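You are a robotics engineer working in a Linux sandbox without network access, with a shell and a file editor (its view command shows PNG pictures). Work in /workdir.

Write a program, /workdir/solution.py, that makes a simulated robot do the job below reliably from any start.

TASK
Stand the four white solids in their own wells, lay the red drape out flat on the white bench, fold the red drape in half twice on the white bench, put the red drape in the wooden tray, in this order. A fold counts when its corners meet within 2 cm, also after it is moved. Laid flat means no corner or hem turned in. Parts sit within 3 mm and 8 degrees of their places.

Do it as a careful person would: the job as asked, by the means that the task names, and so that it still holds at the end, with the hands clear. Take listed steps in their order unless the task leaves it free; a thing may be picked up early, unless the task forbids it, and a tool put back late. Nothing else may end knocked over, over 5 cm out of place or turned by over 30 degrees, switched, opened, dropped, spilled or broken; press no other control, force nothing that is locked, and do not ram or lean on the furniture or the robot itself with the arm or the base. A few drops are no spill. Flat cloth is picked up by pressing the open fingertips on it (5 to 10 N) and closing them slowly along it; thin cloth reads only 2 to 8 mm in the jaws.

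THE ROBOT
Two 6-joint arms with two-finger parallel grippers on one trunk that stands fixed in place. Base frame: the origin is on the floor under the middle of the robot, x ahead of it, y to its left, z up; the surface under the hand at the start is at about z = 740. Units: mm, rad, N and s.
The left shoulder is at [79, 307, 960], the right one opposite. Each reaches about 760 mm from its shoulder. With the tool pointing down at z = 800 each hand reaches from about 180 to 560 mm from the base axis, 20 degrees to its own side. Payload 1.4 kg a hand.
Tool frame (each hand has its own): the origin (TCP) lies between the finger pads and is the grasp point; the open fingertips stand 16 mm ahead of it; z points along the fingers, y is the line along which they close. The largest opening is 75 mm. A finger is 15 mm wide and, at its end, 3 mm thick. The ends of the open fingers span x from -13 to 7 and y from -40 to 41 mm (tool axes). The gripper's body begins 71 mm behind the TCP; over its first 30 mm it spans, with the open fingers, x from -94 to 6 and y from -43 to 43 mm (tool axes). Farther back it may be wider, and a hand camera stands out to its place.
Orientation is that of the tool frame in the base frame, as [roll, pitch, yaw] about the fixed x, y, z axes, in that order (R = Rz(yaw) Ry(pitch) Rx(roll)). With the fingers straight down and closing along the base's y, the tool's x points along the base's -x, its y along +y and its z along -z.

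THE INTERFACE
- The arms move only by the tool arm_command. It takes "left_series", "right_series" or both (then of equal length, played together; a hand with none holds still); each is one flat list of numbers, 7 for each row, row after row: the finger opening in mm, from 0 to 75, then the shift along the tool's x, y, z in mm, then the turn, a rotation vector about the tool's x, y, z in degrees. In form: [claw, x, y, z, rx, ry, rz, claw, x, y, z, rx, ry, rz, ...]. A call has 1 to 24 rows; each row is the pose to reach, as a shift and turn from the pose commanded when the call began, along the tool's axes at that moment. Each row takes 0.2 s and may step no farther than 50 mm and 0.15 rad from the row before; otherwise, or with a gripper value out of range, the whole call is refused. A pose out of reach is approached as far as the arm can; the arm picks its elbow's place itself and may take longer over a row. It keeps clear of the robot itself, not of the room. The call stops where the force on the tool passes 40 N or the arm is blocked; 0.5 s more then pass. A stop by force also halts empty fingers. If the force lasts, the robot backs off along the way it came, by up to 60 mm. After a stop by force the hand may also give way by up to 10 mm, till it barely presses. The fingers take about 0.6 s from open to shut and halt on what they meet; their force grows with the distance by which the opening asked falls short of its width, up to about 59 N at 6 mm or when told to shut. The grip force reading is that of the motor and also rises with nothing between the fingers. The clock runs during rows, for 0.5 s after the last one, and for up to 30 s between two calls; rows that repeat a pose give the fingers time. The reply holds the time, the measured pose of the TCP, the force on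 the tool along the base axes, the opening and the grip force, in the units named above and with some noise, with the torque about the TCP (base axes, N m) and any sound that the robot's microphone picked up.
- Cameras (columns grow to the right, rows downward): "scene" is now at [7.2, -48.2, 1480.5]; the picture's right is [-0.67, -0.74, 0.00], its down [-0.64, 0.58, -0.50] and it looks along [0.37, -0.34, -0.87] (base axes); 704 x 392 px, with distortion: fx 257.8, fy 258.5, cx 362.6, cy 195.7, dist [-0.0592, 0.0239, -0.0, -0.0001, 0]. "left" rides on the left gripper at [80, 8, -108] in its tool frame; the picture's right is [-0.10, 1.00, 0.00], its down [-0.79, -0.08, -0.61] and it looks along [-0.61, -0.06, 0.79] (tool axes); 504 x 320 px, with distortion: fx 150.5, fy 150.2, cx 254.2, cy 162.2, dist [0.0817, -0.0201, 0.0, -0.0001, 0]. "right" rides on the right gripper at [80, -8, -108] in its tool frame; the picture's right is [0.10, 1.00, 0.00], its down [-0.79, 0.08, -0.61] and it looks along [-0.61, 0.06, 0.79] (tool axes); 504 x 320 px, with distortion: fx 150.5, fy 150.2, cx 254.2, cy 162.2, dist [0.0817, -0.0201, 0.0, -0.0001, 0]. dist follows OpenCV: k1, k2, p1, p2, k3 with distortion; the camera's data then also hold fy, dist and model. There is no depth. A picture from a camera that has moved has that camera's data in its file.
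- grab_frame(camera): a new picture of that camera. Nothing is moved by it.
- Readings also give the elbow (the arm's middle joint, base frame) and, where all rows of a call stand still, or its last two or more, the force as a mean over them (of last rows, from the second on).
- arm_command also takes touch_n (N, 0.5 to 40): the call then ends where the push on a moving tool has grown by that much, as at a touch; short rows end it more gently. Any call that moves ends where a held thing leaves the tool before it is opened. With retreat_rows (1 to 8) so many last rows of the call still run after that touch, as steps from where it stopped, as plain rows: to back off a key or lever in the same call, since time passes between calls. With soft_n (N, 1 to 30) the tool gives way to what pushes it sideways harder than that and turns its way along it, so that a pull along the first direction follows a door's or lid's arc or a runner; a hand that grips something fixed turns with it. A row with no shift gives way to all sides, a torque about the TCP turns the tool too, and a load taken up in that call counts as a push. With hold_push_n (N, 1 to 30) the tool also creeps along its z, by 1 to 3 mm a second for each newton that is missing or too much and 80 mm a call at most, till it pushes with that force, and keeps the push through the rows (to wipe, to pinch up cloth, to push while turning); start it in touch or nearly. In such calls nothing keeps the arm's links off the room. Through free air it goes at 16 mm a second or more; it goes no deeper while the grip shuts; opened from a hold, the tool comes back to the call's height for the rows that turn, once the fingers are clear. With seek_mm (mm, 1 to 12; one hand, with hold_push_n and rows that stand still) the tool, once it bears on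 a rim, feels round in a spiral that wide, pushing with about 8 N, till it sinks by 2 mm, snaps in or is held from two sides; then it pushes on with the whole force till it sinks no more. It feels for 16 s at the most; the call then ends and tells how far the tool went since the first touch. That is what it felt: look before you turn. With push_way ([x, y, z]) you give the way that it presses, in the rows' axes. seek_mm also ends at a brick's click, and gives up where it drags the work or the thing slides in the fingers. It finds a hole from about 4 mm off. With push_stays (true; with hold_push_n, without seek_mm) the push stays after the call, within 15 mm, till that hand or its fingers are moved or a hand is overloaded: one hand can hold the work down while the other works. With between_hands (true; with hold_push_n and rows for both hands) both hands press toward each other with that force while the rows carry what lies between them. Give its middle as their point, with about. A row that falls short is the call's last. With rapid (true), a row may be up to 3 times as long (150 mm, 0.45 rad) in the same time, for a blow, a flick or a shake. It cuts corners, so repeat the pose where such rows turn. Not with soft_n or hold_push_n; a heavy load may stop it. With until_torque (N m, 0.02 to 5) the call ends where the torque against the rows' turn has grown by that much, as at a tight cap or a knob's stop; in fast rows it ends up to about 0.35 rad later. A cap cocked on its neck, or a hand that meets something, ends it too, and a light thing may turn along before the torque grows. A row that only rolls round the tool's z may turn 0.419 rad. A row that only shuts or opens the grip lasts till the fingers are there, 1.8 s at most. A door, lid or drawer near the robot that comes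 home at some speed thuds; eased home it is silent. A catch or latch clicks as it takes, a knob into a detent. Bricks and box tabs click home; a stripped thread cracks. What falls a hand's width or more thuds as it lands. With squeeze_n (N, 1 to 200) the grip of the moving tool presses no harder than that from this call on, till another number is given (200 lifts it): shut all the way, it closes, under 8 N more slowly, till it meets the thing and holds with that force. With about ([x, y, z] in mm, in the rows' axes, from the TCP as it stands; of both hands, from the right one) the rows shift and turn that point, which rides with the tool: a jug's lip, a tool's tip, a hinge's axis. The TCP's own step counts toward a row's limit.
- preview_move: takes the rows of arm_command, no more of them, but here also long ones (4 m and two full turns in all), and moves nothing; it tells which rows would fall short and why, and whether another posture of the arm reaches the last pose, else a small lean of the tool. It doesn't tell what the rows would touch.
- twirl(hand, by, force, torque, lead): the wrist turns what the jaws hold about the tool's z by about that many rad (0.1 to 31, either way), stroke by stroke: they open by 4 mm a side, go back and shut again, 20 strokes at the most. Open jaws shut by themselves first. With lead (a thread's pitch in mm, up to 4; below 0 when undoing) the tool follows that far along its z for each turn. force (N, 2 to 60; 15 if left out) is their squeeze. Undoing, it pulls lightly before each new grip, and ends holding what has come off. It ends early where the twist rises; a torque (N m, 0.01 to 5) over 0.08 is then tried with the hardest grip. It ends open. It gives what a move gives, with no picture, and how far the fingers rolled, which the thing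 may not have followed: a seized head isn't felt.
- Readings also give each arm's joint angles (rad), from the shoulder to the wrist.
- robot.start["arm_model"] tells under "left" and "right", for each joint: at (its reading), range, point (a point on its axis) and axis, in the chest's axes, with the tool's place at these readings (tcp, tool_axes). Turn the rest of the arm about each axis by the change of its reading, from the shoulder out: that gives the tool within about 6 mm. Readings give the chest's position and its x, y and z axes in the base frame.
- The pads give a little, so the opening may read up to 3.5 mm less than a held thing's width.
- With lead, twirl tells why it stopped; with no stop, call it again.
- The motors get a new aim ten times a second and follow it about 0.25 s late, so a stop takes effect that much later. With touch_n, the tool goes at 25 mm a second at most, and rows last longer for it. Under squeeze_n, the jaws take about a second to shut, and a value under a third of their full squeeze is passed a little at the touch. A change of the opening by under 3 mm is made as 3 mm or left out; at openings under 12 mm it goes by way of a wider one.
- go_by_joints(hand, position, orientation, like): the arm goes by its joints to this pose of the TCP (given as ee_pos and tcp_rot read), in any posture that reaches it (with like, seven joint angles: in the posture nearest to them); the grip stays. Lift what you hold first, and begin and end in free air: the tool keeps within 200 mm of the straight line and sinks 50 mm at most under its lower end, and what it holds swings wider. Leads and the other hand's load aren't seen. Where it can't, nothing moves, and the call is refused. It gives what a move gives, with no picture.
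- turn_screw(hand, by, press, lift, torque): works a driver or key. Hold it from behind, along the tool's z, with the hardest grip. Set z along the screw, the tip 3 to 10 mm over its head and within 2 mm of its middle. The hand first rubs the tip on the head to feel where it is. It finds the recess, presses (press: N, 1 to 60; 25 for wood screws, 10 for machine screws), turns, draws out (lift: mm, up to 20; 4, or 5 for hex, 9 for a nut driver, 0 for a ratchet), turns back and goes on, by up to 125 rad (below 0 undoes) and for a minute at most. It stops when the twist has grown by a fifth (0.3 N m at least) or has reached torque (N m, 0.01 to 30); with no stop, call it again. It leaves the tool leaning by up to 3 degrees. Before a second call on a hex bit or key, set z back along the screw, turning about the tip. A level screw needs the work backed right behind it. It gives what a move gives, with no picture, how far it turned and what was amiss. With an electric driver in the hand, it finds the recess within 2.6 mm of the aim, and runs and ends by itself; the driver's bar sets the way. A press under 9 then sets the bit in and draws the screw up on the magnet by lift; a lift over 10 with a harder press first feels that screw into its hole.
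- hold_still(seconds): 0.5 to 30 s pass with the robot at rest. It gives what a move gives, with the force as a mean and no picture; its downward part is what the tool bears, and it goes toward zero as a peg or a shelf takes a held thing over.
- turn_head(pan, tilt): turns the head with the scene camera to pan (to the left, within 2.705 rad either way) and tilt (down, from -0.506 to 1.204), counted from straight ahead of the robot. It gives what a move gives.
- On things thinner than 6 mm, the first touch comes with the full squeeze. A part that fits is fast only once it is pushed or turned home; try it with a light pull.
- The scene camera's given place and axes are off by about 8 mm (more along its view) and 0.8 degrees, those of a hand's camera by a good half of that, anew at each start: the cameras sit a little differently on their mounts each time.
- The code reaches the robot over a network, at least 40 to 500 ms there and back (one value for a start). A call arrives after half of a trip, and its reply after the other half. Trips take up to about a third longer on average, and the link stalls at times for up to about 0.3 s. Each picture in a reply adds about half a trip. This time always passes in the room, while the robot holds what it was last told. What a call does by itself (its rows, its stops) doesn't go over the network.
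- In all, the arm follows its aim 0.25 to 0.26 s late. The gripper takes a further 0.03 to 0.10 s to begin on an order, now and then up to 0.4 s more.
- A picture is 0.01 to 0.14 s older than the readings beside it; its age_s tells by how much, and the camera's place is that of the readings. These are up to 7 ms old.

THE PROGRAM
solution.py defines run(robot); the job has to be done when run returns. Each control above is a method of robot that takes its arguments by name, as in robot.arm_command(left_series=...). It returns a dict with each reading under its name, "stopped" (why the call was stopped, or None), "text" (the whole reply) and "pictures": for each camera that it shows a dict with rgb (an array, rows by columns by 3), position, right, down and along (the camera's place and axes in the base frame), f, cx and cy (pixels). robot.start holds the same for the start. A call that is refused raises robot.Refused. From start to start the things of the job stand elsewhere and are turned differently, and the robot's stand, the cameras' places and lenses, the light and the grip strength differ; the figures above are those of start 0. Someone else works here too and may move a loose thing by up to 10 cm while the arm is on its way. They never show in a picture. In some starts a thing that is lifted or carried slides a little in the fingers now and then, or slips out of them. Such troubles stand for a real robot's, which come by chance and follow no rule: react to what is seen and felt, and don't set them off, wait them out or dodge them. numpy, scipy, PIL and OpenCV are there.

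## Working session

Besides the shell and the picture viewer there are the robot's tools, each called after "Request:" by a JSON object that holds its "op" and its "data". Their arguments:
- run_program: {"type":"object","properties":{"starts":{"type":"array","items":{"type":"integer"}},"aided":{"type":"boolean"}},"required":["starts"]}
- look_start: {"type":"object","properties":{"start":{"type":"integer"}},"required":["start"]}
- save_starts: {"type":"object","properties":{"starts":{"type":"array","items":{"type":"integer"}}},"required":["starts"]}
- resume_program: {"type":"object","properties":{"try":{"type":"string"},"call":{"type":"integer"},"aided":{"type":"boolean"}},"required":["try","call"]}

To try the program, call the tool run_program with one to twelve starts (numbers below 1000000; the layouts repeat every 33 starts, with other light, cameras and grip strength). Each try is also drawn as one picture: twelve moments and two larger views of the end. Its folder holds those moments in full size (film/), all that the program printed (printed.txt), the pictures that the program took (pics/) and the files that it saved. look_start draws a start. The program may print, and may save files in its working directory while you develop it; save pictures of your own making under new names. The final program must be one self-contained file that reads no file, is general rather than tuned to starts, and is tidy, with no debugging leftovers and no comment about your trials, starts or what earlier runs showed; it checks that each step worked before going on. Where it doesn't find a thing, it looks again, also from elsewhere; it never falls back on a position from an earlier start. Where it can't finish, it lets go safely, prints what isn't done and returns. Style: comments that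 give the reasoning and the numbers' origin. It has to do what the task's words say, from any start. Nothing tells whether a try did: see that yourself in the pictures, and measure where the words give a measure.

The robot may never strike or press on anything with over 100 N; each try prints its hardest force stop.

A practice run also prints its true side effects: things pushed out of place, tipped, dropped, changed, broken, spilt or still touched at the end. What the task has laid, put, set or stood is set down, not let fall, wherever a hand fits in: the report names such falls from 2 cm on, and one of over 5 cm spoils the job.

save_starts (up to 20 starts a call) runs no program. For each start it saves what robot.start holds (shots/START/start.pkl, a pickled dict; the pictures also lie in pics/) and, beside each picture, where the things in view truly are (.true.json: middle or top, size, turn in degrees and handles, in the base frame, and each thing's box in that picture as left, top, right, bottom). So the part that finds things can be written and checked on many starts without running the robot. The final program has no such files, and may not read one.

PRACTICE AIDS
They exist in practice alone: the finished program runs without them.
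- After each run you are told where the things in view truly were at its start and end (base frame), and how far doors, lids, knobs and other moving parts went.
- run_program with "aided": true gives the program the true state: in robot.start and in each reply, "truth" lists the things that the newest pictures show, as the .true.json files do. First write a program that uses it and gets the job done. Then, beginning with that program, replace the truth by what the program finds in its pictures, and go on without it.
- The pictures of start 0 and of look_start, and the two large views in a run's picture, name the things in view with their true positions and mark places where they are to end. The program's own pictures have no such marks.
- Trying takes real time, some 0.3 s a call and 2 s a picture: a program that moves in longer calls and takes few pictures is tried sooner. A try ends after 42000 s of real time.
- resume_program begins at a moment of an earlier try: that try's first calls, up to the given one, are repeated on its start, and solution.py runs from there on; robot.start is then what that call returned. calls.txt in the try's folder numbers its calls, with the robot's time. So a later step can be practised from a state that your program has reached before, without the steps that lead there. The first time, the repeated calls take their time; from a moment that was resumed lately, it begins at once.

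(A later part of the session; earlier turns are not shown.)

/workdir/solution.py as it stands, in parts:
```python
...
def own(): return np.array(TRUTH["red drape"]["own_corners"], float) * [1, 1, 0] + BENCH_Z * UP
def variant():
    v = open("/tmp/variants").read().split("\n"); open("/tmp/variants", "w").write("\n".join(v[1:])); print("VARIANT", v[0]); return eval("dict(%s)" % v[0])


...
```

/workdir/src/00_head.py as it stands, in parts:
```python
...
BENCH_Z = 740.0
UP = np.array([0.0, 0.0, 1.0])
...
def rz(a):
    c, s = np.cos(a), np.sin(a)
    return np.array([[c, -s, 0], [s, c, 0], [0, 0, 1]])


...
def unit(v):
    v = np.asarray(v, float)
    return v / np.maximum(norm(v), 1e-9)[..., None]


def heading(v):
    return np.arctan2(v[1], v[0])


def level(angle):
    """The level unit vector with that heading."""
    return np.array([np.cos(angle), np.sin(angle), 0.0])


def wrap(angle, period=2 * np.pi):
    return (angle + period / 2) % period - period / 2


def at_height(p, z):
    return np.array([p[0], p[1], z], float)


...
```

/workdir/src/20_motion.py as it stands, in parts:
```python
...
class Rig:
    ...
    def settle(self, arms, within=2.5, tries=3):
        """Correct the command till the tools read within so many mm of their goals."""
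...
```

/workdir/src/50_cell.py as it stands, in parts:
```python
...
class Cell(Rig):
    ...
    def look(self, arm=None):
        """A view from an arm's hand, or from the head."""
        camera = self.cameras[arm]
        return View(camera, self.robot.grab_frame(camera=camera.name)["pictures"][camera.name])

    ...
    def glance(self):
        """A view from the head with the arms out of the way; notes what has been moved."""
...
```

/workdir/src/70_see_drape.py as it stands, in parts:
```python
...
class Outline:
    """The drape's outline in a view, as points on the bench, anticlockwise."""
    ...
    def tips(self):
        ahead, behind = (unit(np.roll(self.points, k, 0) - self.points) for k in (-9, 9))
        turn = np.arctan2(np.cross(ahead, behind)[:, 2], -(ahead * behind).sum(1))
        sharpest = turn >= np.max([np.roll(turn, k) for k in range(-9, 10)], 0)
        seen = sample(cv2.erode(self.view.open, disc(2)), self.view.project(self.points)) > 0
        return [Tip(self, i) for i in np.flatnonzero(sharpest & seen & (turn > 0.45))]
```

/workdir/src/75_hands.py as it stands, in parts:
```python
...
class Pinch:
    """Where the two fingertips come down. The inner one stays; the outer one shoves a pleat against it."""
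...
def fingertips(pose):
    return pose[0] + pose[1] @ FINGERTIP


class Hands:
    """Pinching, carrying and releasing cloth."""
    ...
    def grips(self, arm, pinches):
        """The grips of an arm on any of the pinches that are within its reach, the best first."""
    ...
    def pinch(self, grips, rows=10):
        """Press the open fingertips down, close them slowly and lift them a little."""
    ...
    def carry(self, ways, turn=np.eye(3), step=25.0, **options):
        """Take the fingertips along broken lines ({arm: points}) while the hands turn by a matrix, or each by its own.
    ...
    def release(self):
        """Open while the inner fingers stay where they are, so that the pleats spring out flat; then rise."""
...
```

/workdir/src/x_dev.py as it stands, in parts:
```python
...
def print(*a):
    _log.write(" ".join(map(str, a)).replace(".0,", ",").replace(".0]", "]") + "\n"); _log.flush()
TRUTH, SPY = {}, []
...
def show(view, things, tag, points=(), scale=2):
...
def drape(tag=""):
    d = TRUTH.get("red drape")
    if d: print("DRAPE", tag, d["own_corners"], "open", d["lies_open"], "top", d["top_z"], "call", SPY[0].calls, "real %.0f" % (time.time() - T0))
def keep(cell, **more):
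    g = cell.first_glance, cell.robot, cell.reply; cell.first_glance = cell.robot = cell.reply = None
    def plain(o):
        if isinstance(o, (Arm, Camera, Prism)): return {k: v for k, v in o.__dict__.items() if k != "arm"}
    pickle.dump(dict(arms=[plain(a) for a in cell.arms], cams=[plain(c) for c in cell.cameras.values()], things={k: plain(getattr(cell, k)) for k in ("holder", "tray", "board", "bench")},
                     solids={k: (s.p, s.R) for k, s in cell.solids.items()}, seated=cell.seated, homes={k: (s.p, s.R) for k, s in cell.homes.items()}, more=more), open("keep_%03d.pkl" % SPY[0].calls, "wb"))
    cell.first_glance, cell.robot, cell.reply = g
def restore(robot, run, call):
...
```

```bash
cd /workdir && cat src/80_spread.py src/x_dev.py src/x_run.py
```

```text
# ------------------------------------------------------- spreading the drape

INSET = 13.0  # from a hem to the middle of a fingertip
PLEAT = 40.0  # the opening with which flat cloth is pinched


def corner_pinch(corner, along, inward):
    """A pinch just inside a corner that closes across the hem that leads along from it."""
    outer = corner + INSET * (along + inward)
    return Pinch(outer, outer + PLEAT * inward)


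def edge_pinch(outline, point, inward):
    """The pinch nearest to a point of the outline that has both fingertips well on the cloth."""
    shape = np.float32(outline.points[:, :2])
    spots = point + np.mgrid[-48:49:4, -48:49:4, 0:1].reshape(3, -1).T
    for outer in spots[np.argsort(norm(spots - point))]:
        for skew in (0, -0.3, 0.3, -0.6, 0.6):
            ends = outer, outer + PLEAT * rz(skew) @ inward
            if all(cv2.pointPolygonTest(shape, p[:2], True) > INSET - 2 + 8 * abs(skew) for p in ends):
                return Pinch(*ends)
    return None


class Spreading:
    """The second step: from a heap to a flat square."""

    def __init__(self, cell, site):
        self.cell, self.hands, self.site = cell, Hands(cell), site

    def outline(self):
        view = self.cell.glance()
        self.cell.heap = None
        return Outline(view)

    def pairs(self, outline):
        """Pairs of tips, anticlockwise, by how likely they are to be the ends of one hem."""
        pairs = []
        for a, b in itertools.permutations(outline.tips(), 2):
            span, way = norm(b.p - a.p), unit(b.p - a.p)
            edge = outline.run(a.index, (b.index - a.index) % len(outline.points) * OUTLINE_STEP)
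            bulge = np.cross(edge - a.p, way)[:, 2]
            straight = 1 / (1 + (bulge.max() / 20) ** 2 + (bulge.min() / 40) ** 2)
            merit = (a.cornerness + 0.2) * (b.cornerness + 0.2) * straight * min(span / DRAPE, 2 - span / DRAPE) ** 2
            if span > 170 and len(edge) < 0.55 * len(outline.points):
                pairs.append((merit * self.cell.chance.uniform(0.8, 1), a, b))
        return sorted(pairs, key=first, reverse=True)

    def grips(self, pinches):
        """Grips of the two hands on two pinches, and the turn that lines these up; None if there are none."""
        cell = self.cell
        ways = [(wrap(self.site.yaw + np.pi / 2 - heading(left.p - right.p)), left, right)
                for left, right in (pinches, pinches[::-1])]
        for turn, left, right in sorted(ways, key=lambda way: abs(way[0])):
            if abs(turn) < 2.0:
                grips, eases = {}, []
                for arm, own, other in ((cell.left, left, right), (cell.right, right, left)):
                    ease, *stance = self.hands.stance(arm, own, heading(other.p - own.p))
                    grips[arm] = own, *stance
                    eases.append(ease)
                joints = {arm.hand: arm.joints(*on_fingertips(pinch.p, tool_turn(yaw, lean)))
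                          for arm, (pinch, yaw, lean) in grips.items()}
                if min(eases) > 0.05 and arms_gap(joints, OPEN_HAND) > 40:
                    return grips, turn
        return None

    def choose(self, outline):
        for merit, a, b in self.pairs(outline):
            inward = np.cross(UP, unit(b.p - a.p))
            pinches = [corner_pinch(tip.p, *hems) if tip.cornerness > 0.4 and hems[1] @ inward > 0.7
                       else edge_pinch(outline, tip.p, inward) for tip, hems in ((a, a.hems), (b, b.hems[::-1]))]
            found = all(pinches) and self.grips(pinches)
            print("  pair %.3f %.2f %.2f" % (merit, a.cornerness, b.cornerness), a.p[:2], b.p[:2], found and np.degrees([g[1:] for g in found[0].values()]).round().tolist())  # dev
            if found:
                show(outline.view, [], "take", [outline.points] + [[p.outer, p.inner] for p in pinches])  # dev
                grips, turn = found
                return grips, turn, -np.sign(rz(turn) @ inward @ self.site.R[:, 0])
        raise Failed("no two places on the drape are within reach of the hands")

    def take(self, grips):
        for _ in range(3):
            self.hands.pinch(grips)
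            grips = {arm: grip for arm, grip in grips.items() if arm.width < 0.6}
            if not grips:
                return True
        return False

    def lay(self, turn, way):
        """Lift the drape clear, pull it taut and draw it over the bench, outward (way 1) or inward (-1)."""
        cell, hands, site = self.cell, self.hands, self.site

        def ways(*stations):
            return {arm: [site.place(np.array([way * x, side * span / 2, z])) for x, span, z in stations]
                    for arm, side in zip(cell.arms, (1, -1))}

        span = norm(fingertips(cell.left.pose) - fingertips(cell.right.pose))
        hands.carry({arm: [fingertips(arm.goal) + 120 * UP] for arm in cell.arms}, rest=0)
        hang = DRAPE - INSET - PLEAT
        hands.carry(ways((0, span, hang + 40)), turn, step=35)
        span = hands.stretch(560)
        show(cell.look(), [], "hang")  # dev
        start, end = -235, hang - DRAPE / 2
        hands.carry(ways((start, span, hang + 20)), rest=4)
        span = min(span, DRAPE)
        hands.carry(ways((start + 60, span, hang - 20), (end - 10, span, 35), (end, span, 6)), step=20)
        drape("laid")  # dev
        hands.carry(ways((end + PLEAT / 2, span, 4)), step=5, claw=PLEAT + 6)
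        hands.carry(ways((end + PLEAT / 2, span, 130)), step=20)
import os, pickle, time, traceback
np.set_printoptions(precision=1, suppress=True, linewidth=170)
T0 = time.time()
_log = open("log.txt", "w")
_texts = open("texts.txt", "w")
def print(*a):
    _log.write(" ".join(map(str, a)).replace(".0,", ",").replace(".0]", "]") + "\n"); _log.flush()
TRUTH, SPY = {}, []
START = int(os.getcwd().split("start")[-1].split("_")[0]) if "start" in os.getcwd() else -1
def show(view, things, tag, points=(), scale=2):
    im = cv2.resize(np.clip(view.colour[..., ::-1] * 215, 0, 255).astype(np.uint8), None, fx=scale, fy=scale, interpolation=cv2.INTER_CUBIC)
    sets = [t.place(t.edges(view.p)[0]) for t in things if t] + [np.reshape(p, (-1, 3)) for p in points]
    for P, col in zip(sets, itertools.cycle([(0, 255, 0), (255, 0, 0), (0, 255, 255), (255, 0, 255), (255, 255, 0)])):
        for u in view.project(P):
            if abs(u).max() < 5000: cv2.circle(im, tuple(int(round(16 * ((x + .5) * scale - .5))) for x in u), 16 if len(P) > 8 else 40, col, -1, cv2.LINE_AA, 4)
    name = "dbg_%03d_%s" % (SPY[0].calls, tag); cv2.imwrite(name + ".jpg", im)
    v = copy.copy(view); v.evidence = {}; v.colour = v.colour.astype(np.float16); v.grey = None
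    pickle.dump(dict(view={k: x for k, x in v.__dict__.items() if k != "camera"}, things=[(t.name, t.p, t.R) for t in things if t], points=points, truth=dict(TRUTH)), open(name + ".pkl", "wb"))
def miss(solid):
    t = next((t for n, t in TRUTH.items() if n.endswith(solid.name) and "centre" in t), None)
    return t and "vs truth %s tilt %.0f/%d" % (solid.p - t["centre"], np.degrees(np.arccos(min(1, solid.R[2, 2]))), t["tilt"])
class Spy:
    """Counts calls and keeps the truth."""
    def __init__(self, robot):
        self._r = robot; self.start = robot.start; self.Refused = robot.Refused; self.calls = 0; self.truth = TRUTH; SPY.append(self); self._see(robot.start)
    def _see(self, r):
        self.truth.update({t["name"]: t for t in r.get("truth") or []})
    def __getattr__(self, name):
        f = getattr(self._r, name)
        def call(**kw):
            self.calls += 1; r = f(**kw); self._see(r)
            _texts.write("%d %s %r\n" % (self.calls, name, {k: v for k, v in r.items() if k in ("text", "stopped")})); _texts.flush()
            return r
        return call
def run(robot):
    try: main(Spy(robot))
    except Exception: print(traceback.format_exc())
    print("real %.0f" % (time.time() - T0))
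def drape(tag=""):
    d = TRUTH.get("red drape")
    if d: print("DRAPE", tag, d["own_corners"], "open", d["lies_open"], "top", d["top_z"], "call", SPY[0].calls, "real %.0f" % (time.time() - T0))
def keep(cell, **more):
    g = cell.first_glance, cell.robot, cell.reply; cell.first_glance = cell.robot = cell.reply = None
    def plain(o):
        if isinstance(o, (Arm, Camera, Prism)): return {k: v for k, v in o.__dict__.items() if k != "arm"}
    pickle.dump(dict(arms=[plain(a) for a in cell.arms], cams=[plain(c) for c in cell.cameras.values()], things={k: plain(getattr(cell, k)) for k in ("holder", "tray", "board", "bench")},
                     solids={k: (s.p, s.R) for k, s in cell.solids.items()}, seated=cell.seated, homes={k: (s.p, s.R) for k, s in cell.homes.items()}, more=more), open("keep_%03d.pkl" % SPY[0].calls, "wb"))
    cell.first_glance, cell.robot, cell.reply = g
def restore(robot, run, call):
    d = pickle.load(open("/workdir/runs/%s/keep_%03d.pkl" % (run, call), "rb")); robot.calls = call
    robot.start = dict(pickle.load(open("/workdir/shots/0/start.pkl", "rb")), **{k: v for k, v in robot.start.items() if k != "pictures"})
    c = Cell(robot)
    for o, s in zip(c.arms + list(c.cameras.values()), d["arms"] + d["cams"]): o.__dict__.update(s)
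    for k, s in d["things"].items(): o = copy.copy(HOLDER); o.__dict__.update(s); setattr(c, k, o)
    shapes = {s.name: s for s in SOLIDS + [HOLDER, TRAY]}
    c.solids = {k: shapes[k].at(*v) for k, v in d["solids"].items()}; c.homes = {k: shapes[k].at(*v) for k, v in d["homes"].items()}; c.seated = d["seated"]
    return c, d["more"]
def own(): return np.array(TRUTH["red drape"]["own_corners"], float) * [1, 1, 0] + BENCH_Z * UP
def variant():
    v = open("/tmp/variants").read().split("\n"); open("/tmp/variants", "w").write("\n".join(v[1:])); print("VARIANT", v[0]); return eval("dict(%s)" % v[0])


def main(robot):
    V = variant()
    c, more = restore(robot, "031_start13", 188); h = Hands(c); L, R = c.arms; arm = L
    c.look(); o = own(); inward = unit(o[1] - o[2]); back = np.cross(UP, inward)
    ia, ii = V["inset"]; inner = o[2] + ia * back + ii * inward
    g = h.grips(arm, [Pinch(inner - V["w"] * inward, inner)])[0]; print(np.degrees([g.yaw, g.lean]), g.merit)
    def see(t, arms=(None, arm)):
        for a in arms: show(c.look(a), [], (a.hand[0] if a else "s") + t)
        drape(t); print("     tips", fingertips(arm.pose), arm.width)
    h.pinch([g]); see("got", [arm])
    r = 195 - ii; mid = inner + r * inward; axis = np.cross(UP, inward)
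    def ways(*st): return {arm: [mid + x * r * inward + z * UP for x, z in st]}
    k = V["peak"]
    h.carry(ways((-0.8, 0.4 * k), (-0.2, k), (0.2, k)), turn_matrix(np.radians(V["tilt"]) * axis), step=16); see("top")
    h.carry(ways((0.8, 0.5 * k)), step=16); see("near")
    h.carry(ways((1, 22)), step=8); c.settle([arm]); see("over", [arm])
    h.release(); see("up", [arm])
    show(c.glance(), [], "B"); c.heap = None; drape("B"); keep(c)
```

```bash
cd /workdir && cat src/50_cell.py src/30_view.py
```

```text
# ------------------------------------------------------------------- survey

LEANS = sorted(np.radians(np.arange(-55, 56, 5)), key=abs)
EASY = 0.25  # the least ease at which a grip is tried


def find_bench(views, middle, yaws):
    """The bench's top, searched for round a guess of its middle."""
    cells = np.mgrid[-90:91:5, -210:211:5, 0:1].reshape(3, -1).T
    best = -np.inf, None
    for yaw in yaws:
        bench, shifts = BENCH.at(at_height(middle, BENCH.p[2]), rz(yaw)), cells @ rz(yaw).T
        scores = solid_score(bench, views, shifts=shifts, blur=1.2)
        if scores.max() > best[0]:
            best = scores.max(), bench.at(bench.p + shifts[scores.argmax()])
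    return fit_solid(best[1], views, spread=(15, 15, 0, 0, 0, 0.05), reaches=(2, 2))


def find_furnishing(view):
    """The holder, the tray and the board in a scene view; None for what it doesn't show."""
    wood, bare = (from_above(view, m, HOLDER.p[2]) for m in (view.wood, view.white & (view.grey > 0.45)))
    holder, holder_seen = find_square(HOLDER, wood - bare, bare - 2 * wood)
    wood[holder.gap(MAP + holder.p * UP) < 30] = 0
    tray, tray_seen = find_square(TRAY, wood - bare / 2, -wood)
    blue = from_above(view, view.blue, BOARD.p[2])
    board, board_seen = find_square(BOARD, blue, -blue)
    # The robot may hide most of the tray, and the solids half of the board.
    return (holder if holder_seen > 0.5 else None, tray if tray_seen > 0.04 else None,
            board if board_seen > 0.15 else None)


def find_heap(view):
    """A box round the drape, as an obstacle; None if the view doesn't show it."""
    red = np.uint8(from_above(view, view.red, BENCH_Z + 15) > 0.5)
    count, labels, stats, _ = cv2.connectedComponentsWithStats(cv2.morphologyEx(red, cv2.MORPH_OPEN, disc(3)))
    if count < 2:
        return None
    cells = MAP[labels == 1 + stats[1:, cv2.CC_STAT_AREA].argmax()]
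    middle, (across, length), angle = cv2.minAreaRect(cells[:, :2].copy())
    # Its skirts are low, so the box is a little smaller than its outline.
    box = Prism("drape", 4, 0.85 * across, 65.0, top=65.0, length=0.85 * length)
    return box.at(at_height(middle, box.rest_z), rz(np.radians(angle)))


def room_round(thing, others):
    """The least gap between a thing's rim, at the bench, and the others."""
    points = thing.place(rim(thing.corners[:thing.sides], 48)[0])
    return min(other.gap(points * [1, 1, 0] + other.p * UP).min() for other in others)


def spread_out(arm, poses, count):
    """So many of the poses, as unlike in their joint angles as can be, in a short order."""
    joints = np.array([arm.joints(*pose) for pose in poses]).reshape(-1, 6)
    weighted = joints * [1.5, 1, 1, 1, 1, 0.7]
    chosen = [0][:len(poses)]
    while len(chosen) < min(count, len(poses)):
        chosen.append(norm(weighted[:, None] - weighted[chosen]).min(1).argmax())
    return [poses[i] for i in sorted(chosen, key=lambda i: joints[i, 5], reverse=arm.aim[5] > 0)]


class Cell(Rig):
    """The robot with its cameras, and what it knows of the bench."""

    def __init__(self, robot):
        super().__init__(robot)
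        self.cameras = {arm: Camera(arm.hand, robot.start, arm) for arm in self.arms}
        self.cameras[None] = Camera("scene", robot.start)
        self.holder = self.tray = self.board = self.bench = self.heap = None
        self.solids, self.seated, self.vacated = {}, set(), []
        self.homes = {}  # where the things stood that have been shifted out of the way
        self.first_glance = None
        self.chance = np.random.default_rng(0)

    def look(self, arm=None):
        """A view from an arm's hand, or from the head."""
        camera = self.cameras[arm]
        return View(camera, self.robot.grab_frame(camera=camera.name)["pictures"][camera.name])

    def wall_gap(self, centres, radii):
        """Clearance of balls from the bench's back edge, where the wall is."""
        return (self.bench.across / 2 - (centres - self.bench.p) @ self.bench.R[:, 0] - radii).min()

    def edge_gap(self, points):
        """How far points lie inside the bench's outline."""
        return (self.bench.depths - (points - self.bench.p) @ self.bench.R @ self.bench.faces.T).min(-1)

    def nearest_arm(self, p):
        return min(self.arms, key=lambda arm: norm(p - arm.shoulder))

    def obstacles(self, but=None):
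        things = [self.holder, self.tray, self.board, self.heap, *self.solids.values()]
        return [thing for thing in things if thing and (not but or thing.name != but.name)]

    def ease(self, arm, p, R, balls, obstacles):
        """The least margin of a pose and of the way up from it: 0 for none, near 1 for ample."""
        if R[2, 2] > -0.4 or norm(p - arm.shoulder) > 780:
            return -9.0
        margin = arm.leeway(p, R) / 0.2
        if margin > 0:
            centres, radii = p + balls[:, :3] @ R.T, balls[:, 3]
            # The farther back on the hand, the less exactly its place is known.
            ample = 6 + 0.08 * norm(balls[:, :3])
            margin = min(1.0, margin, arm.leeway(p + LIFT * UP, R) / 0.2, self.wall_gap(centres, radii) / 40,
                         ((centres[:, 2] - BENCH_Z - radii) / ample).min())
            for thing in obstacles:
                gap = ((thing.gap(centres) - radii) / ample).min()
                margin = min(margin, 0.8 + gap / 5 if thing is self.heap else gap)  # the drape may be brushed
        # Of equals, take an upright hand with its wrist little rolled.
        return margin - 0.3 * (1 + R[2, 2]) - 0.02 * abs(arm.joints(p, R)[5])

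    def viewpoints(self, arm, target, nearest, count):
        """Poses in free air that show target above the fingertips, from as near as the arm gets."""
        azimuth, poses = heading(target - arm.shoulder), []
        for distance in np.linspace(nearest, 480, 1500):
            lean, slant, roll, aside, more = self.chance.uniform(
                [-0.15, -0.45, -1.5, -0.2, 0], [0.75, 0.45, 1.5, 0.2, 70])
            R = rz(azimuth) @ ry(-lean) @ rx(slant) @ tool_turn(roll)
            p = target - R @ ((distance + more) * unit([-0.29, aside, 1]) + self.cameras[arm].mount[0])
            centres, radii = p + OPEN_HAND[:, :3] @ R.T, OPEN_HAND[:, 3]
            if ((centres[:, 2] - radii).min() > CLEAR_Z and self.wall_gap(centres, radii) > 90
                    and arm.leeway(p, R) > 0.1):
                poses.append((p, R))
                if len(poses) == 5 * count:
                    break
        return spread_out(arm, poses, count)

    def inspect(self, arm, target, nearest, count):
        """Views of target from several sides."""
        views = []
        self.park([other for other in self.arms if other is not arm])
        for pose in self.viewpoints(arm, target, nearest, count):
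            try:
                self.travel(arm, *pose, claw=OPEN, rest=3)
            except Stopped as trouble:
                print(f"Looking from where the {arm.hand} arm stopped: {trouble}")
            views.append(self.look(arm))
        return views

    def overview(self):
        """Scene views, with the head turned if need be, till holder, tray and board are found."""
        pan, tilt = self.robot.start["head pan, tilt"]
        views, things = [], [None] * 3
        for turn in (0.0, 0.45, -0.45):
            if turn:
                self.note(self.robot.turn_head(pan=pan + turn, tilt=tilt))
            views.append(self.look())
            things = [old or new for old, new in zip(things, find_furnishing(views[-1]))]
            if all(things):
                self.holder, self.tray, self.board = things
                return views
        raise Failed("the holder, the tray and the parts board are not all to be seen")

    def survey(self):
        """Find the furnishing and calibrate the cameras and arms on it."""
        self.park(self.arms)
        views = self.overview()
        self.holder = with_wells_turned_right(self.holder, views)
        # The board and the tray stand toward the bench's two ends, along its front.
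        back = heading(self.board.p - self.tray.p) - np.pi / 2
        self.bench = find_bench(views, (self.board.p + self.tray.p) / 2 + 190 * level(back),
                                back + np.radians(np.arange(-22, 22)))
        for arm in (self.right, self.left):
            targets = sorted([(self.holder.p, 230), (self.tray.p, 340)],
                             key=lambda target: norm(target[0] - arm.shoulder))
            for target, count in zip(targets, (5, 4)):
                views += self.inspect(arm, *target, count)
        calibrate(views, [self.holder, self.tray])
        self.bench = find_bench(views, self.bench.p, self.bench.yaw + np.radians([-1, 0, 1]))
        self.first_glance = self.glance()

    def refind(self, thing, view, hiding=()):
        """Take the holder's or the tray's pose from a view, if that shows it."""
        seated = [self.solids[name] for name in self.seated]
        found = refind_wood(thing, view, seated + list(hiding))
        if found:
            self.note_moved(thing, found)
        return bool(found)

    def note_moved(self, thing, to):
        for name in self.seated if thing is self.holder else ():
            self.solids[name] = self.solids[name].within(thing.p, thing.R).carried_by(to.p, to.R)
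        thing.p, thing.R = to.p, to.R

    def glance(self):
        """A view from the head with the arms out of the way; notes what has been moved."""
        self.park(self.arms)
        view = self.look()
        self.heap = find_heap(view)
        for thing in (self.holder, self.tray):
            found = refind_wood(thing, view, [self.solids[name] for name in self.seated])
            if found and norm(found.p - thing.p) > 12:
                self.note_moved(thing, found)
        return view

    def handles(self, thing):
        """Where the holder or the tray can be gripped, in its own axes: fingertip place, yaw, width."""
        sides = np.arange(4) * np.pi / 2
        if thing is self.tray:
            walls = [(rz(side) @ [along, 137, -2], side, 5.0) for side in sides for along in range(-105, 106, 35)]
        else:
            # The wall between an empty well and the outside, or a seated solid that can't turn in its well.
            walls = [(centre + rz(side) @ [0, 29, -8], side, 16.0)
                     for name, (centre, _) in WELLS.items() if name not in self.seated
                     for side in sides if centre @ rz(side)[:, 1] > 0]
            walls += [(WELLS[shape.name][0] + (0.72 * shape.height - 24) * UP, yaw, shape.across)
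                      for shape in (CUBE, HEXAGON) if shape.name in self.seated
                      for yaw in np.arange(shape.sides // 2) * 2 * np.pi / shape.sides]
        return [(point, yaw + flip, width) for point, yaw, width in walls for flip in (0, np.pi)]

    def shift(self, thing, goal):
        """Slide the holder or the tray along the bench to goal."""
        def pose(body, point, yaw, width, lean):
            R = tool_turn(body.yaw + yaw, lean)
            return body.place(point) - TIP * R[2, 2] * UP, R

        def ease(arm, handle, lean):
            balls = hand_balls(handle[2] + 28)
            balls = balls[balls[:, 2] < 0]  # the fingertips go into the thing
            obstacles = [other for other in self.obstacles()
                         if other is thing or other.gap(thing.place(handle[0])) > 0]
            lever = norm(np.cross(thing.R @ handle[0], unit(goal.p - thing.p)))
            return min(self.ease(arm, *pose(thing, *handle, lean), balls, obstacles),
                       self.ease(arm, *pose(goal, *handle, lean), balls, fixed)) - lever / 400

        fixed = [other for other in self.obstacles(but=thing)
                 if thing is self.tray or other.name not in self.seated]
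        self.homes.setdefault(thing.name, thing.at(thing.p))
        for _ in range(4):
            options = itertools.product(self.arms, self.handles(thing), LEANS)
            best, arm, handle, lean = max(((ease(*option), *option) for option in options), key=first)
            print("shift", thing.name, goal.p - thing.p, "%.2f" % best, arm.hand, handle, round(np.degrees(lean)), "call", SPY[0].calls)  # dev
            if best < -0.1:
                break
            self.park([other for other in self.arms if other is not arm])
            self.travel(arm, *pose(thing.raised(LIFT), *handle, lean), claw=handle[2] + 28, rest=3)
            before = thing.p
            if not self.refind(thing, self.look(arm)):
                self.glance()
            if norm(thing.p - before) > 20:
                continue
            self.travel(arm, *pose(thing.raised(LIFT), *handle, lean), rest=0)
            self.move(arm, *pose(thing.raised(25), *handle, lean), step=15)
            self.settle([arm])
            self.move(arm, *pose(thing, *handle, lean), step=6, rest=1)
            self.stay([arm], 4, claw=0.0)
            print("   width", arm.width)  # dev
            if abs(arm.width - handle[2]) < 2 + 0.4 * handle[2]:
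                held = thing.within(*arm.pose)
                self.move(arm, *pose(goal.raised(2), *handle, lean), step=8)
                self.settle([arm], within=6)
                self.note_moved(thing, goal.at(at_height(held.carried_by(*arm.pose).p, thing.p[2])))
            self.let_go([arm], handle[2] + 20)
            self.refind(thing, self.look(arm))
            if norm(thing.p - goal.p) < 15:
                return
        raise Failed(f"the {thing.name} could not be shifted")
# ------------------------------------------------------------------ pictures

BRIGHTER = np.array([1.0, 1.0, 1.0]) / 3
LESS_WARM = np.array([-1.0, 0.0, 1.0])
# The outline of a finger as its own hand's camera sees it, from the root of
# the pad over the tip to the back: tool x, y outward from the pad, tool z.
FINGER = np.array([[-43.9, 0.0, -38.0], [-7.6, 0.0, 16.2], [6.5, 0.0, 16.0],
                   [6.5, 1.8, 16.0], [8.5, 5.6, -14.7], [10.6, 17.8, -50.0]])


def sample(image, uv):
    """Bilinear values of an image at pixel places of any shape."""
    grid = uv.reshape(-1, uv.shape[-2], 2).astype(np.float32)
    values = cv2.remap(image, grid, None, cv2.INTER_LINEAR, borderMode=cv2.BORDER_REPLICATE)
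    return values.reshape(uv.shape[:-1] + image.shape[2:])


def disc(radius):
    return cv2.getStructuringElement(cv2.MORPH_ELLIPSE, (2 * int(radius) + 1,) * 2)


def fill_hull(mask, uv):
    cv2.fillConvexPoly(mask, cv2.convexHull(np.round(uv * 16).astype(np.int32)), 1, shift=4)


def given_place(picture):
    axes = np.array([picture["right"], picture["down"], picture["along"]], float).T
    return np.array(picture["position"], float), Rotation.from_matrix(axes).as_matrix()


class Camera:
    """A camera, and how far it sits off the place that is given for it."""

    def __init__(self, name, start, arm=None):
        self.name, self.arm = name, arm
        self.error = np.zeros(6)  # shift and turn in its own axes
        if arm:
            p, R = given_place(start["pictures"][name])
            self.mount = np.array([80.0, -8.0 * SIDE[name], -108.0]), arm.read[1].T @ R
            # Its pictures' places differ from the arm's readings by a constant.
            self.bias = p - arm.read[0] - arm.read[1] @ self.mount[0]

    def set_error(self, error):
        self.error = error

    def corrected(self, p, R):
        return p + R @ self.error[:3], R @ turn_matrix(self.error[3:])


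class View:
    """A picture, balanced so that the bench is white, and where it was taken."""

    def __init__(self, camera, picture):
        self.camera, self.given = camera, given_place(picture)
        self.focal = np.float32([picture["f"], picture.get("fy", picture["f"])])
        self.centre = np.float32([picture["cx"], picture["cy"]])
        self.k1, self.k2 = map(float, picture.get("dist", (0, 0))[:2])
        arm = camera.arm
        if arm:
            R = self.given[1] @ camera.mount[1].T
            p = self.given[0] - camera.bias - R @ camera.mount[0]
            self.q = inverse(arm.hand, p, R) - GEAR_PLAY * arm.drag
            self.width = arm.width
        self.locate()

        rgb = cv2.GaussianBlur(np.asarray(picture["rgb"], np.float32), (0, 0), 0.6)
        pixels = rgb[::4, ::4].reshape(-1, 3)
        pixels = pixels[pixels.max(1) < 250]  # clipped ones have lost their colour cast
        self.colour = rgb / np.median(pixels[pixels.min(1) >= np.percentile(pixels.min(1), 75)], 0)
        self.grey = self.colour.mean(2)
        r, g, b = np.log(cv2.GaussianBlur(self.colour, (0, 0), 0.7) + 0.04).transpose(2, 0, 1)
        # Log colour ratios: the holder and tray are yellower than floor, door and drape.
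        self.wood = (r - b > 0.45) & (g - b > 0.22) & (r - g < 0.6)
        self.red = (r - g > 0.4) & (g - b < 0.2) & ~self.wood
        self.blue = b - r > 0.25
        self.white = (abs(r - b) < 0.25) & (r - g < 0.2) & (self.grey > 0.2)
        self.mask_robot()
        self.evidence = {}

    def locate(self):
        """Place the view by the present calibration."""
        arm = self.camera.arm
        if arm:
            p, R = self.tool = arm.tool(self.q + arm.offset)
            shift, turn = self.camera.corrected(*self.camera.mount)
            self.p, self.R = p + R @ shift, R @ turn
        else:
            self.p, self.R = self.camera.corrected(*self.given)

    def mask_robot(self):
        """Set self.open: 1 where neither the own hand nor the robot's plate is in the way."""
        hidden = np.zeros(self.grey.shape, np.uint8)
        if self.camera.arm:
            finger = np.vstack([FINGER, [[11, 21, -68], [-70, 0, -68], [-70, 21, -68]]]) + [0, self.width / 2, 0]
            body = np.array(list(itertools.product((-94, 10), (-50, 50), (-58, -100))))
            for part in (finger, finger * [1, -1, 1], body):
                fill_hull(hidden, self.project(self.tool[0] + part @ self.tool[1].T))
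        else:
            corners = np.array(list(itertools.product((-1, 1), repeat=3)))
            fill_hull(hidden, self.project(PLATE_CENTRE + corners * PLATE_HALF))
        hidden[[0, -1]] = hidden[:, [0, -1]] = 1
        self.open = 1 - cv2.dilate(hidden, disc(3))

    def stretch(self, x):
        r2 = np.minimum(x[..., :1] ** 2 + x[..., 1:] ** 2, 4.0)
        return 1 + r2 * (self.k1 + self.k2 * r2)

    def pixel(self, local):
        x = local[..., :2] / np.maximum(local[..., 2:], 1)
        return x * self.stretch(x) * self.focal + self.centre

    def project(self, points):
        return self.pixel((points - self.p) @ self.R)

    def on_plane(self, uv, z):
        x = bent = (np.asarray(uv, float) - self.centre) / self.focal
        for _ in range(12):
            x = bent / self.stretch(x)
        ray = np.concatenate([x, np.ones_like(x[..., :1])], -1) @ self.R.T
        return self.p + ray * (z - self.p[2]) / np.minimum(ray[..., 2:], -1e-3)

    def normals(self, points, along, out):
        """Pixels of edge points, and there the picture's normals on the side of out."""
        uv, ahead, beside = self.project(np.array([points, points + along, points + out]))
        normal = unit((ahead - uv)[:, ::-1] * [1, -1])
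        return uv, normal * np.where(((beside - uv) * normal).sum(1) < 0, -1, 1)[:, None]

    def seek_edges(self, uv, normal, contrast, reach):
        """Distance along each normal to the best edge within reach pixels, and its strength.

        contrast is the colour change expected along the normal; None takes any.
        """
        steps = np.arange(-reach - 1, reach + 1.01, 0.5)
        profile = sample(self.colour, uv[:, None] + steps[:, None] * normal[:, None])
        slope = profile[:, 2:] - profile[:, :-2]
        slope = norm(slope) / 3 ** 0.5 if contrast is None else slope @ contrast
        before, here, after, steps = slope[:, :-2], slope[:, 1:-1], slope[:, 2:], steps[2:-2]
        peaks = np.where((here >= before) & (here >= after), here, 0)
        best = np.arange(len(uv)), np.argmax(peaks * np.exp(-(steps / reach) ** 2), 1)
        lean = (after - before)[best] / np.maximum((2 * here - before - after)[best], 1e-6)
        return steps[best[1]] + 0.25 * np.clip(lean, -1, 1), peaks[best]
```

```bash
cd /workdir && cat src/35_body.py && cat old/x_spread.py && cat tools/b.sh tools/dm.py tools/pl.py
```

```text
# -------------------------------------------------------------- rigid things

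def polygon(sides, across):
    """Corners of a regular polygon; a hexagon has two on its x axis, a square none."""
    angles = 2 * np.pi * (np.arange(sides) + (0.5 if sides == 4 else 0.0)) / sides
    return np.array([level(a) for a in angles]) * across / 2 / np.cos(np.pi / sides)


def rim(corners, count):
    """About count points round a level polygon, with its direction and outward normal there."""
    each = int(np.ceil(count / len(corners)))
    sides = np.roll(corners, -1, 0) - corners
    parts = 0.05 + 0.9 * (np.arange(each) + 0.5) / each
    points = (corners[:, None] + parts[:, None] * sides[:, None]).reshape(-1, 3)
    along = np.repeat(unit(sides), each, 0)
    return np.array([points, along, np.cross(along, UP)])


class Prism:
    """A prism round its own z axis, with its middle at p and turned by R."""

    def __init__(self, name, sides, across, height, top=0.0, detail=24, length=None):
        self.name, self.sides, self.across, self.height = name, sides, across, height
        self.round = sides > 6
        self.rest_z = BENCH_Z + top - height / 2
        self.p, self.R = self.rest_z * UP, np.eye(3)
        outline = polygon(sides, across) * [1, (length or across) / across, 1]
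        self.corners = np.vstack([outline + s * height / 2 * UP for s in (1, -1)])
        middles, _, self.faces = rim(outline, sides)
        self.depths = norm(middles)
        # Edge points, each with its direction and the normals of the faces that meet there.
        table = [(p + s * height / 2 * UP, along, out, s * UP)
                 for s in (1, -1) for p, along, out in zip(*rim(outline, detail))]
        rims = len(table)
        table += [(corner + t * height * UP, UP, self.faces[i], self.faces[i - 1])
                  for i, corner in enumerate(outline) for t in (-0.36, -0.12, 0.12, 0.36)]
        self.table = np.array(table).transpose(1, 0, 2)
        self.sharp = (np.arange(len(table)) < rims) | (not self.round)

    def at(self, p, R=None):
        """A copy in another pose."""
        other = copy.copy(self)
        other.p, other.R = np.asarray(p, float), self.R if R is None else R
        return other

    def place(self, points):
        return self.p + points @ self.R.T

    def within(self, p, R):
        """This pose counted in a frame; carried_by undoes it."""
        return self.at((self.p - p) @ R, R.T @ self.R)

    def carried_by(self, p, R):
        return self.at(p + R @ self.p, R @ self.R)

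    def carrier(self, goal):
        """The pose of the frame that carries this to goal."""
        R = goal.R @ self.R.T
        return goal.p - R @ self.p, R

    def raised(self, height):
        return self.at(self.p + height * UP)

    @property
    def yaw(self):
        return heading(self.R[:, 0])

    def twins(self):
        """The poses that look the same, but for those with the z axis pointing down."""
        turns = [self.R @ rx(flip) @ rz(2 * np.pi * k / self.sides)
                 for flip in (0, np.pi) for k in range(self.sides)]
        return [self.at(self.p, R) for R in turns if R[2, 2] > -0.5]

    def edges(self, eye, outline_only=False):
        """Points, directions and outward sides, in own axes, of the edges seen from eye."""
        points, along, one, other = self.table
        sight = (eye - self.p) @ self.R - points
        a, b = (sight * one).sum(1) > 0, (sight * other).sum(1) > 0
        seen = (a != b) | (a & self.sharp & (not outline_only))
        return np.array([points, along, one + other])[:, seen]

    def gap(self, points):
        """About how far points lie outside, below zero inside."""
        local = (points - self.p) @ self.R
        side = (local @ self.faces.T - self.depths).max(-1)
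        end = abs(local[..., 2]) - self.height / 2
        return np.where((side > 0) & (end > 0), np.hypot(side, end), np.maximum(side, end))

    def hides(self, eye, points):
        """Whether this stands between eye and each of the points."""
        normals = np.vstack([self.faces, UP, -UP]) @ self.R.T
        depths = np.append(self.depths, [self.height / 2] * 2) + 1
        # The line of sight is inside from the last face that it enters to the first that it leaves.
        before, after = (eye - self.p) @ normals.T - depths, (points - self.p) @ normals.T - depths
        crossing = before / np.where(before == after, 1e-9, before - after)
        enters = np.where(before >= after, crossing, 0).max(-1)
        return np.maximum(enters, 0) < np.where(before < after, crossing, 1).min(-1)


class Ball(Prism):
    def __init__(self, name, across):
        super().__init__(name, 32, across, across)
        self.corners = np.vstack([polygon(12, 0.966 * across * np.cos(a)) + across / 2 * np.sin(a) * UP
                                  for a in np.linspace(-np.pi / 2, np.pi / 2, 7)])

    def twins(self):
        return [self.at(self.p, rz(yaw) @ ry(-lean)) for yaw in np.radians(np.arange(0, 360, 15))
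                for lean in np.radians(np.arange(-40, 56, 8))]

    def edges(self, eye, outline_only=False):
        sight = (eye - self.p) @ self.R
        axis, sine = unit(sight), min(self.across / 2 / norm(sight), 0.9)
        side = unit(np.cross(axis, np.eye(3)[np.argmin(abs(axis))]))
        out = self.faces[:, :2] @ [side, np.cross(axis, side)]
        points = self.across / 2 * (sine * axis + np.sqrt(1 - sine ** 2) * out)
        return np.array([points, np.cross(axis, out), out])

    def gap(self, points):
        return norm(points - self.p) - self.across / 2

    def hides(self, eye, points):
        sight = points - eye
        nearest = np.clip(sight @ (self.p - eye) / (sight ** 2).sum(-1), 0, 1)
        return self.gap(eye + nearest[:, None] * sight) < 1


# Sizes of the things, as measured. The wells are given by their place in the
# holder's own axes and their outline; all but the ball's leave 1 mm a side.
CUBE, HEXAGON = Prism("cube", 4, 44.0, 44.0), Prism("six-sided prism", 6, 44.0, 62.0)
CYLINDER, BALL = Prism("cylinder", 24, 48.0, 70.0), Ball("ball", 48.0)
HOLDER = Prism("holder", 4, 149.0, 20.0, top=24.0, detail=64)
TRAY = Prism("tray", 4, 277.0, 24.0, top=28.0, detail=96)
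BOARD = Prism("board", 4, 155.0, 8.0, top=8.0)
BENCH = Prism("bench", 4, 680.0, 0.1, detail=160, length=1180.0)  # its x points to the wall
WELLS = {name: (np.array([x, y, HOLDER.height / 2]), polygon(sides, across))
         for name, x, y, sides, across in [
             (CUBE.name, -38, -38, 4, 46.0), (HEXAGON.name, 38, 38, 6, 46.0),
             (CYLINDER.name, -38, 38, 24, 50.0), (BALL.name, 38, -38, 24, 34.0)]}
WELL_RIMS = np.hstack([rim(centre + outline, 24) for centre, outline in WELLS.values()])

# Maps of the bench from above cover this patch of the base frame.
MAP_STEP = 3.0
MAP = np.stack(np.meshgrid(np.arange(-180, 960, MAP_STEP), np.arange(-840, 900, MAP_STEP), [0.0],
                           indexing="ij"), -1)[:, :, 0].astype(np.float32)


def from_above(view, image, z):
    """An image as a map of the plane at height z; zero where that isn't seen."""
    return sample(np.float32(image) * view.open, view.project(MAP + np.float32(z * UP)))


def find_square(shape, inside, around):
    """Where a square covers the most of one map and the band round it the most of another.

    Gives the shape standing there and the mean of the first map over it.
    """
    best = -np.inf, None, 0.0
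    span = np.arange(-0.75 * shape.across - 30, 0.75 * shape.across + 31, MAP_STEP)
    span -= span[len(span) // 2]
    grid = np.stack(np.meshgrid(span, span, indexing="ij"), -1)
    for yaw in np.radians(np.arange(0, 90, 4)):
        beyond = abs(grid @ rz(yaw)[:2, :2]).max(-1) - shape.across / 2
        square = np.float32(beyond < 0)
        cover = cv2.filter2D(inside, -1, square)
        score = cover + cv2.filter2D(around, -1, np.float32(abs(beyond - 13) < 9))
        cell = np.unravel_index(score.argmax(), score.shape)
        if score[cell] > best[0]:
            found = shape.at(at_height(MAP[cell], shape.p[2]), rz(yaw))
            best = score[cell], found, cover[cell] / square.sum()
    return best[1:]


def well_contrast(holder, views):
    """How much darker the views are just inside the wells' rims than outside."""
    points, _, out = WELL_RIMS
    total = 0.0
    for view in views:
        uv = view.project(holder.place(np.array([points + 2.5 * out, points - 2.5 * out])))
        outside, inside = np.log(sample(view.grey, uv) + 0.02)
        seen = sample(np.float32(view.open & view.wood), uv).min(0)
        total += (np.clip(outside - inside, -0.3, 0.3) * seen).sum()
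    return total


def with_wells_turned_right(holder, views):
    """The holder's outline is the same every quarter turn; its wells aren't."""
    turned = [holder.at(holder.p, holder.R @ rz(k * np.pi / 2)) for k in range(4)]
    return max(turned, key=lambda h: well_contrast(h, views))
def main(robot):
    c = Cell(robot); c.survey(); T = robot.truth
    site = Prism("site", 4, DRAPE, 0.1)
    for y in range(120, -100, -5):
        site = site.at([415, y, BENCH_Z])
        if min(room_round(site, [c.holder]) - 25, room_round(site, [c.board]) - 45) > 0: break
    goal = c.tray.at(c.tray.p)
    while room_round(site, [goal]) < 25: goal.p = goal.p - [0, 5, 0]
    print("site", site.p, "tray", c.tray.p, goal.p)
    if norm(goal.p - c.tray.p) > 12:
        try: c.shift(c.tray, goal)
        except Failed as e: print("FAILED", e); c.let_go(c.arms[1:], OPEN)
    s = Spreading(c, site)
    global PLEAT
    PLEAT = 30.0 if START in (1, 23) else 50.0 if START in (11, 21) else 40.0
    for k in range(5):
        o = s.outline(); drape(k); keep(c, site=(site.p, site.R))
        oc = np.array(T["red drape"]["own_corners"], float)
        for t in o.tips():
            d = norm(oc - t.p).min()
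            if d < 10 and k or t.cornerness > 0.25: print("  tip %.2f d %.0f ang %.0f blunt %.1f scat %.1f rough %.2f" % (t.cornerness, d, np.degrees(t.angle), t.bluntness, t.scatter, t.roughness), np.array(t.lengths))
        print("area %.3f" % (o.area / DRAPE ** 2))
        if k == 4 or T["red drape"]["lies_open"] > 0.97: break
        try:
            grips, turn, way = s.choose(o)
            if not s.take(grips): raise Failed("no grip")
            s.lay(turn, way)
        except Failed as e: print("FAILED", e); c.let_go(c.arms, OPEN)
    show(o.view, [], "end", [o.points])
#!/bin/bash
# b.sh [extra files]: concatenates src/NN_*.py and the extras into solution.py
cd /workdir; python3 - "$@" <<'P'
import sys,glob
fs=sorted(glob.glob('src/[0-9]*.py'))+['src/'+a for a in sys.argv[1:]]
s='\n\n\n'.join(open(f).read().strip('\n') for f in fs)+'\n'
if len(sys.argv)==1: s=''.join(l for l in s.splitlines(True) if not l.rstrip().endswith('# dev'))
compile(s,'solution.py','exec');open('solution.py','w').write(s);print(len(s.splitlines()),'lines')
P
date
#!/usr/bin/env python3
"""dm.py cols scale files: montage of dbg jpgs, hand views cut round the fingers, scene views round the red"""
import sys,cv2,numpy as np
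from mont import mont
ims=[]
for f in sys.argv[3:]:
    im=cv2.imread(f)
    if im.shape[1]<1100: ims.append(im[60:460,254:754]); continue
    i=im.astype(int); m=cv2.morphologyEx(np.uint8(i[...,2]-2*i[...,1]+i[...,0]>45),cv2.MORPH_OPEN,np.ones((7,7)))
    ys,xs=np.nonzero(m); cx,cy=((xs.min()+xs.max())//2,(ys.min()+ys.max())//2) if len(xs) else (700,400)
    cx=np.clip(cx,250,im.shape[1]-250); cy=np.clip(cy,200,im.shape[0]-200); ims.append(im[cy-200:cy+200,cx-250:cx+250])
cv2.imwrite('/workdir/v/a.png',mont(ims,int(sys.argv[1]),float(sys.argv[2]),[f.split('start')[-1].replace('dbg_','')[:-4] for f in sys.argv[3:]]))
exec(open('/workdir/tools/lib.py').read())
class R0: pass
def truth(s):
    th={}
    for c in ('scene','right','left'):
        for t in json.load(open(f'shots/{s}/pics/000_{c}.true.json'))['things']: th[t['name']]=t
    return th
def cell_of(s):
    r=R0(); r.start=pickle.load(open(f'shots/{s}/start.pkl','rb')); c=Cell(r); T=truth(s)
    f=lambda sh,n: sh.at(at_height(T[n]['centre'],sh.p[2]),rz(np.radians(T[n]['yaw']))) if n in T else None
    c.holder,c.tray,c.board=f(HOLDER,'wooden holder'),f(TRAY,'wooden tray'),f(BOARD,'parts board')
    b=T.get('white bench',dict(top=[496,190,740],yaw=90)); c.bench=BENCH.at(b['top'],rz(np.radians(b['yaw']-90)))
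    c.heap=Prism('heap',24,230,70).at(at_height(T['red drape']['centre'],775))
    for sh in SOLIDS:
        t=T.get('white '+sh.name)
        if t: c.solids[sh.name]=sh.at(t['centre'],rz(np.radians(t['yaw']))@rx(np.radians(t['tilt'] if sh is not BALL else 0)))
    return c
if __name__=='__main__':
  for s in range(33):
    c=cell_of(s); S=Seating(c); out=[]; t0=time.time()
    for sh in SOLIDS:
        g=seated_pose(sh,c.holder)
        put=max(S.easiest(a,g,l,10)[0] for a in c.arms for l in ([0] if sh is BALL else LEANS[11:]))
        if sh.name in c.solids:
            e,a,l,st,en=S.plan(c.solids[sh.name],g); out.append('%s %5.2f/%5.2f %s%3d'%(sh.name[:3],e,put,a.hand[0],np.degrees(l)))
        else: out.append('%s   -  /%5.2f     '%(sh.name[:3],put))
        c.solids[sh.name]=g
    print('%2d'%s,' | '.join(out),'%.0fs'%(time.time()-t0))
```

```bash
cd /workdir && cp src/x_run.py old/x_fold2_one.py && cat > src/x_run.py <<'E'


def main(robot):
    V = variant()
    c, more = restore(robot, "043_start13", 213); h = Hands(c); L, R = c.arms; arm = L
    ol = Outline(c.look()); o = own(); corner = o.mean(0)
    centre = ol.points.mean(0); inward = unit(at_height(centre, BENCH_Z) - corner)
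    for t in ol.tips(): print("tip", t.p, "%.2f" % t.cornerness)
    inner = corner + V["ii"] * inward
    g = h.grips(arm, [Pinch(inner - V["w"] * inward, inner)])[0]; print(np.degrees([g.yaw, g.lean]), g.merit)
    def see(t, arms=(None, arm)):
        for a in arms: show(c.look(a), [], (a.hand[0] if a else "s") + t)
        drape(t); print("     tips", fingertips(arm.pose), arm.width)
    h.pinch([g]); see("got", [arm])
    r = 280 - V["ii"]
    h.carry({arm: [inner + x * r * inward + z * r * UP for x, z in ((0.15, 0.5), (0.5, 0.9), (0.9, 1.25))]}, step=20); see("hang")
    diag = max([c.tray.R @ level(np.pi / 4 + k * np.pi / 2) for k in range(4)], key=lambda d: d @ rz(np.radians(V["turn"])) @ inward)
    far = at_height(c.tray.p, BENCH_Z + 5) + 140 * diag
    def ways(*st): return {arm: [far - x * r * diag + z * UP for x, z in st]}
    h.carry(ways((0, r + 55)), rz(wrap(heading(diag) - heading(inward))), step=25, rest=4); see("over")
    h.carry(ways((0.1, r), (0.5, 0.85 * r), (0.87, 0.48 * r)), step=16); see("near")
    h.carry(ways((1, 20)), step=12); c.settle([arm]); see("down", [arm])
    h.release(); see("up", [arm])
    show(c.glance(), [], "C"); c.heap = None; drape("C"); keep(c)
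    print(TRUTH["red drape"])
E
tools/b.sh x_dev.py x_run.py; printf 'ii=40,w=62,turn=0\nii=50,w=72,turn=90\n' > /tmp/variants
```

```text
2081 lines
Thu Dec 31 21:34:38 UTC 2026
```

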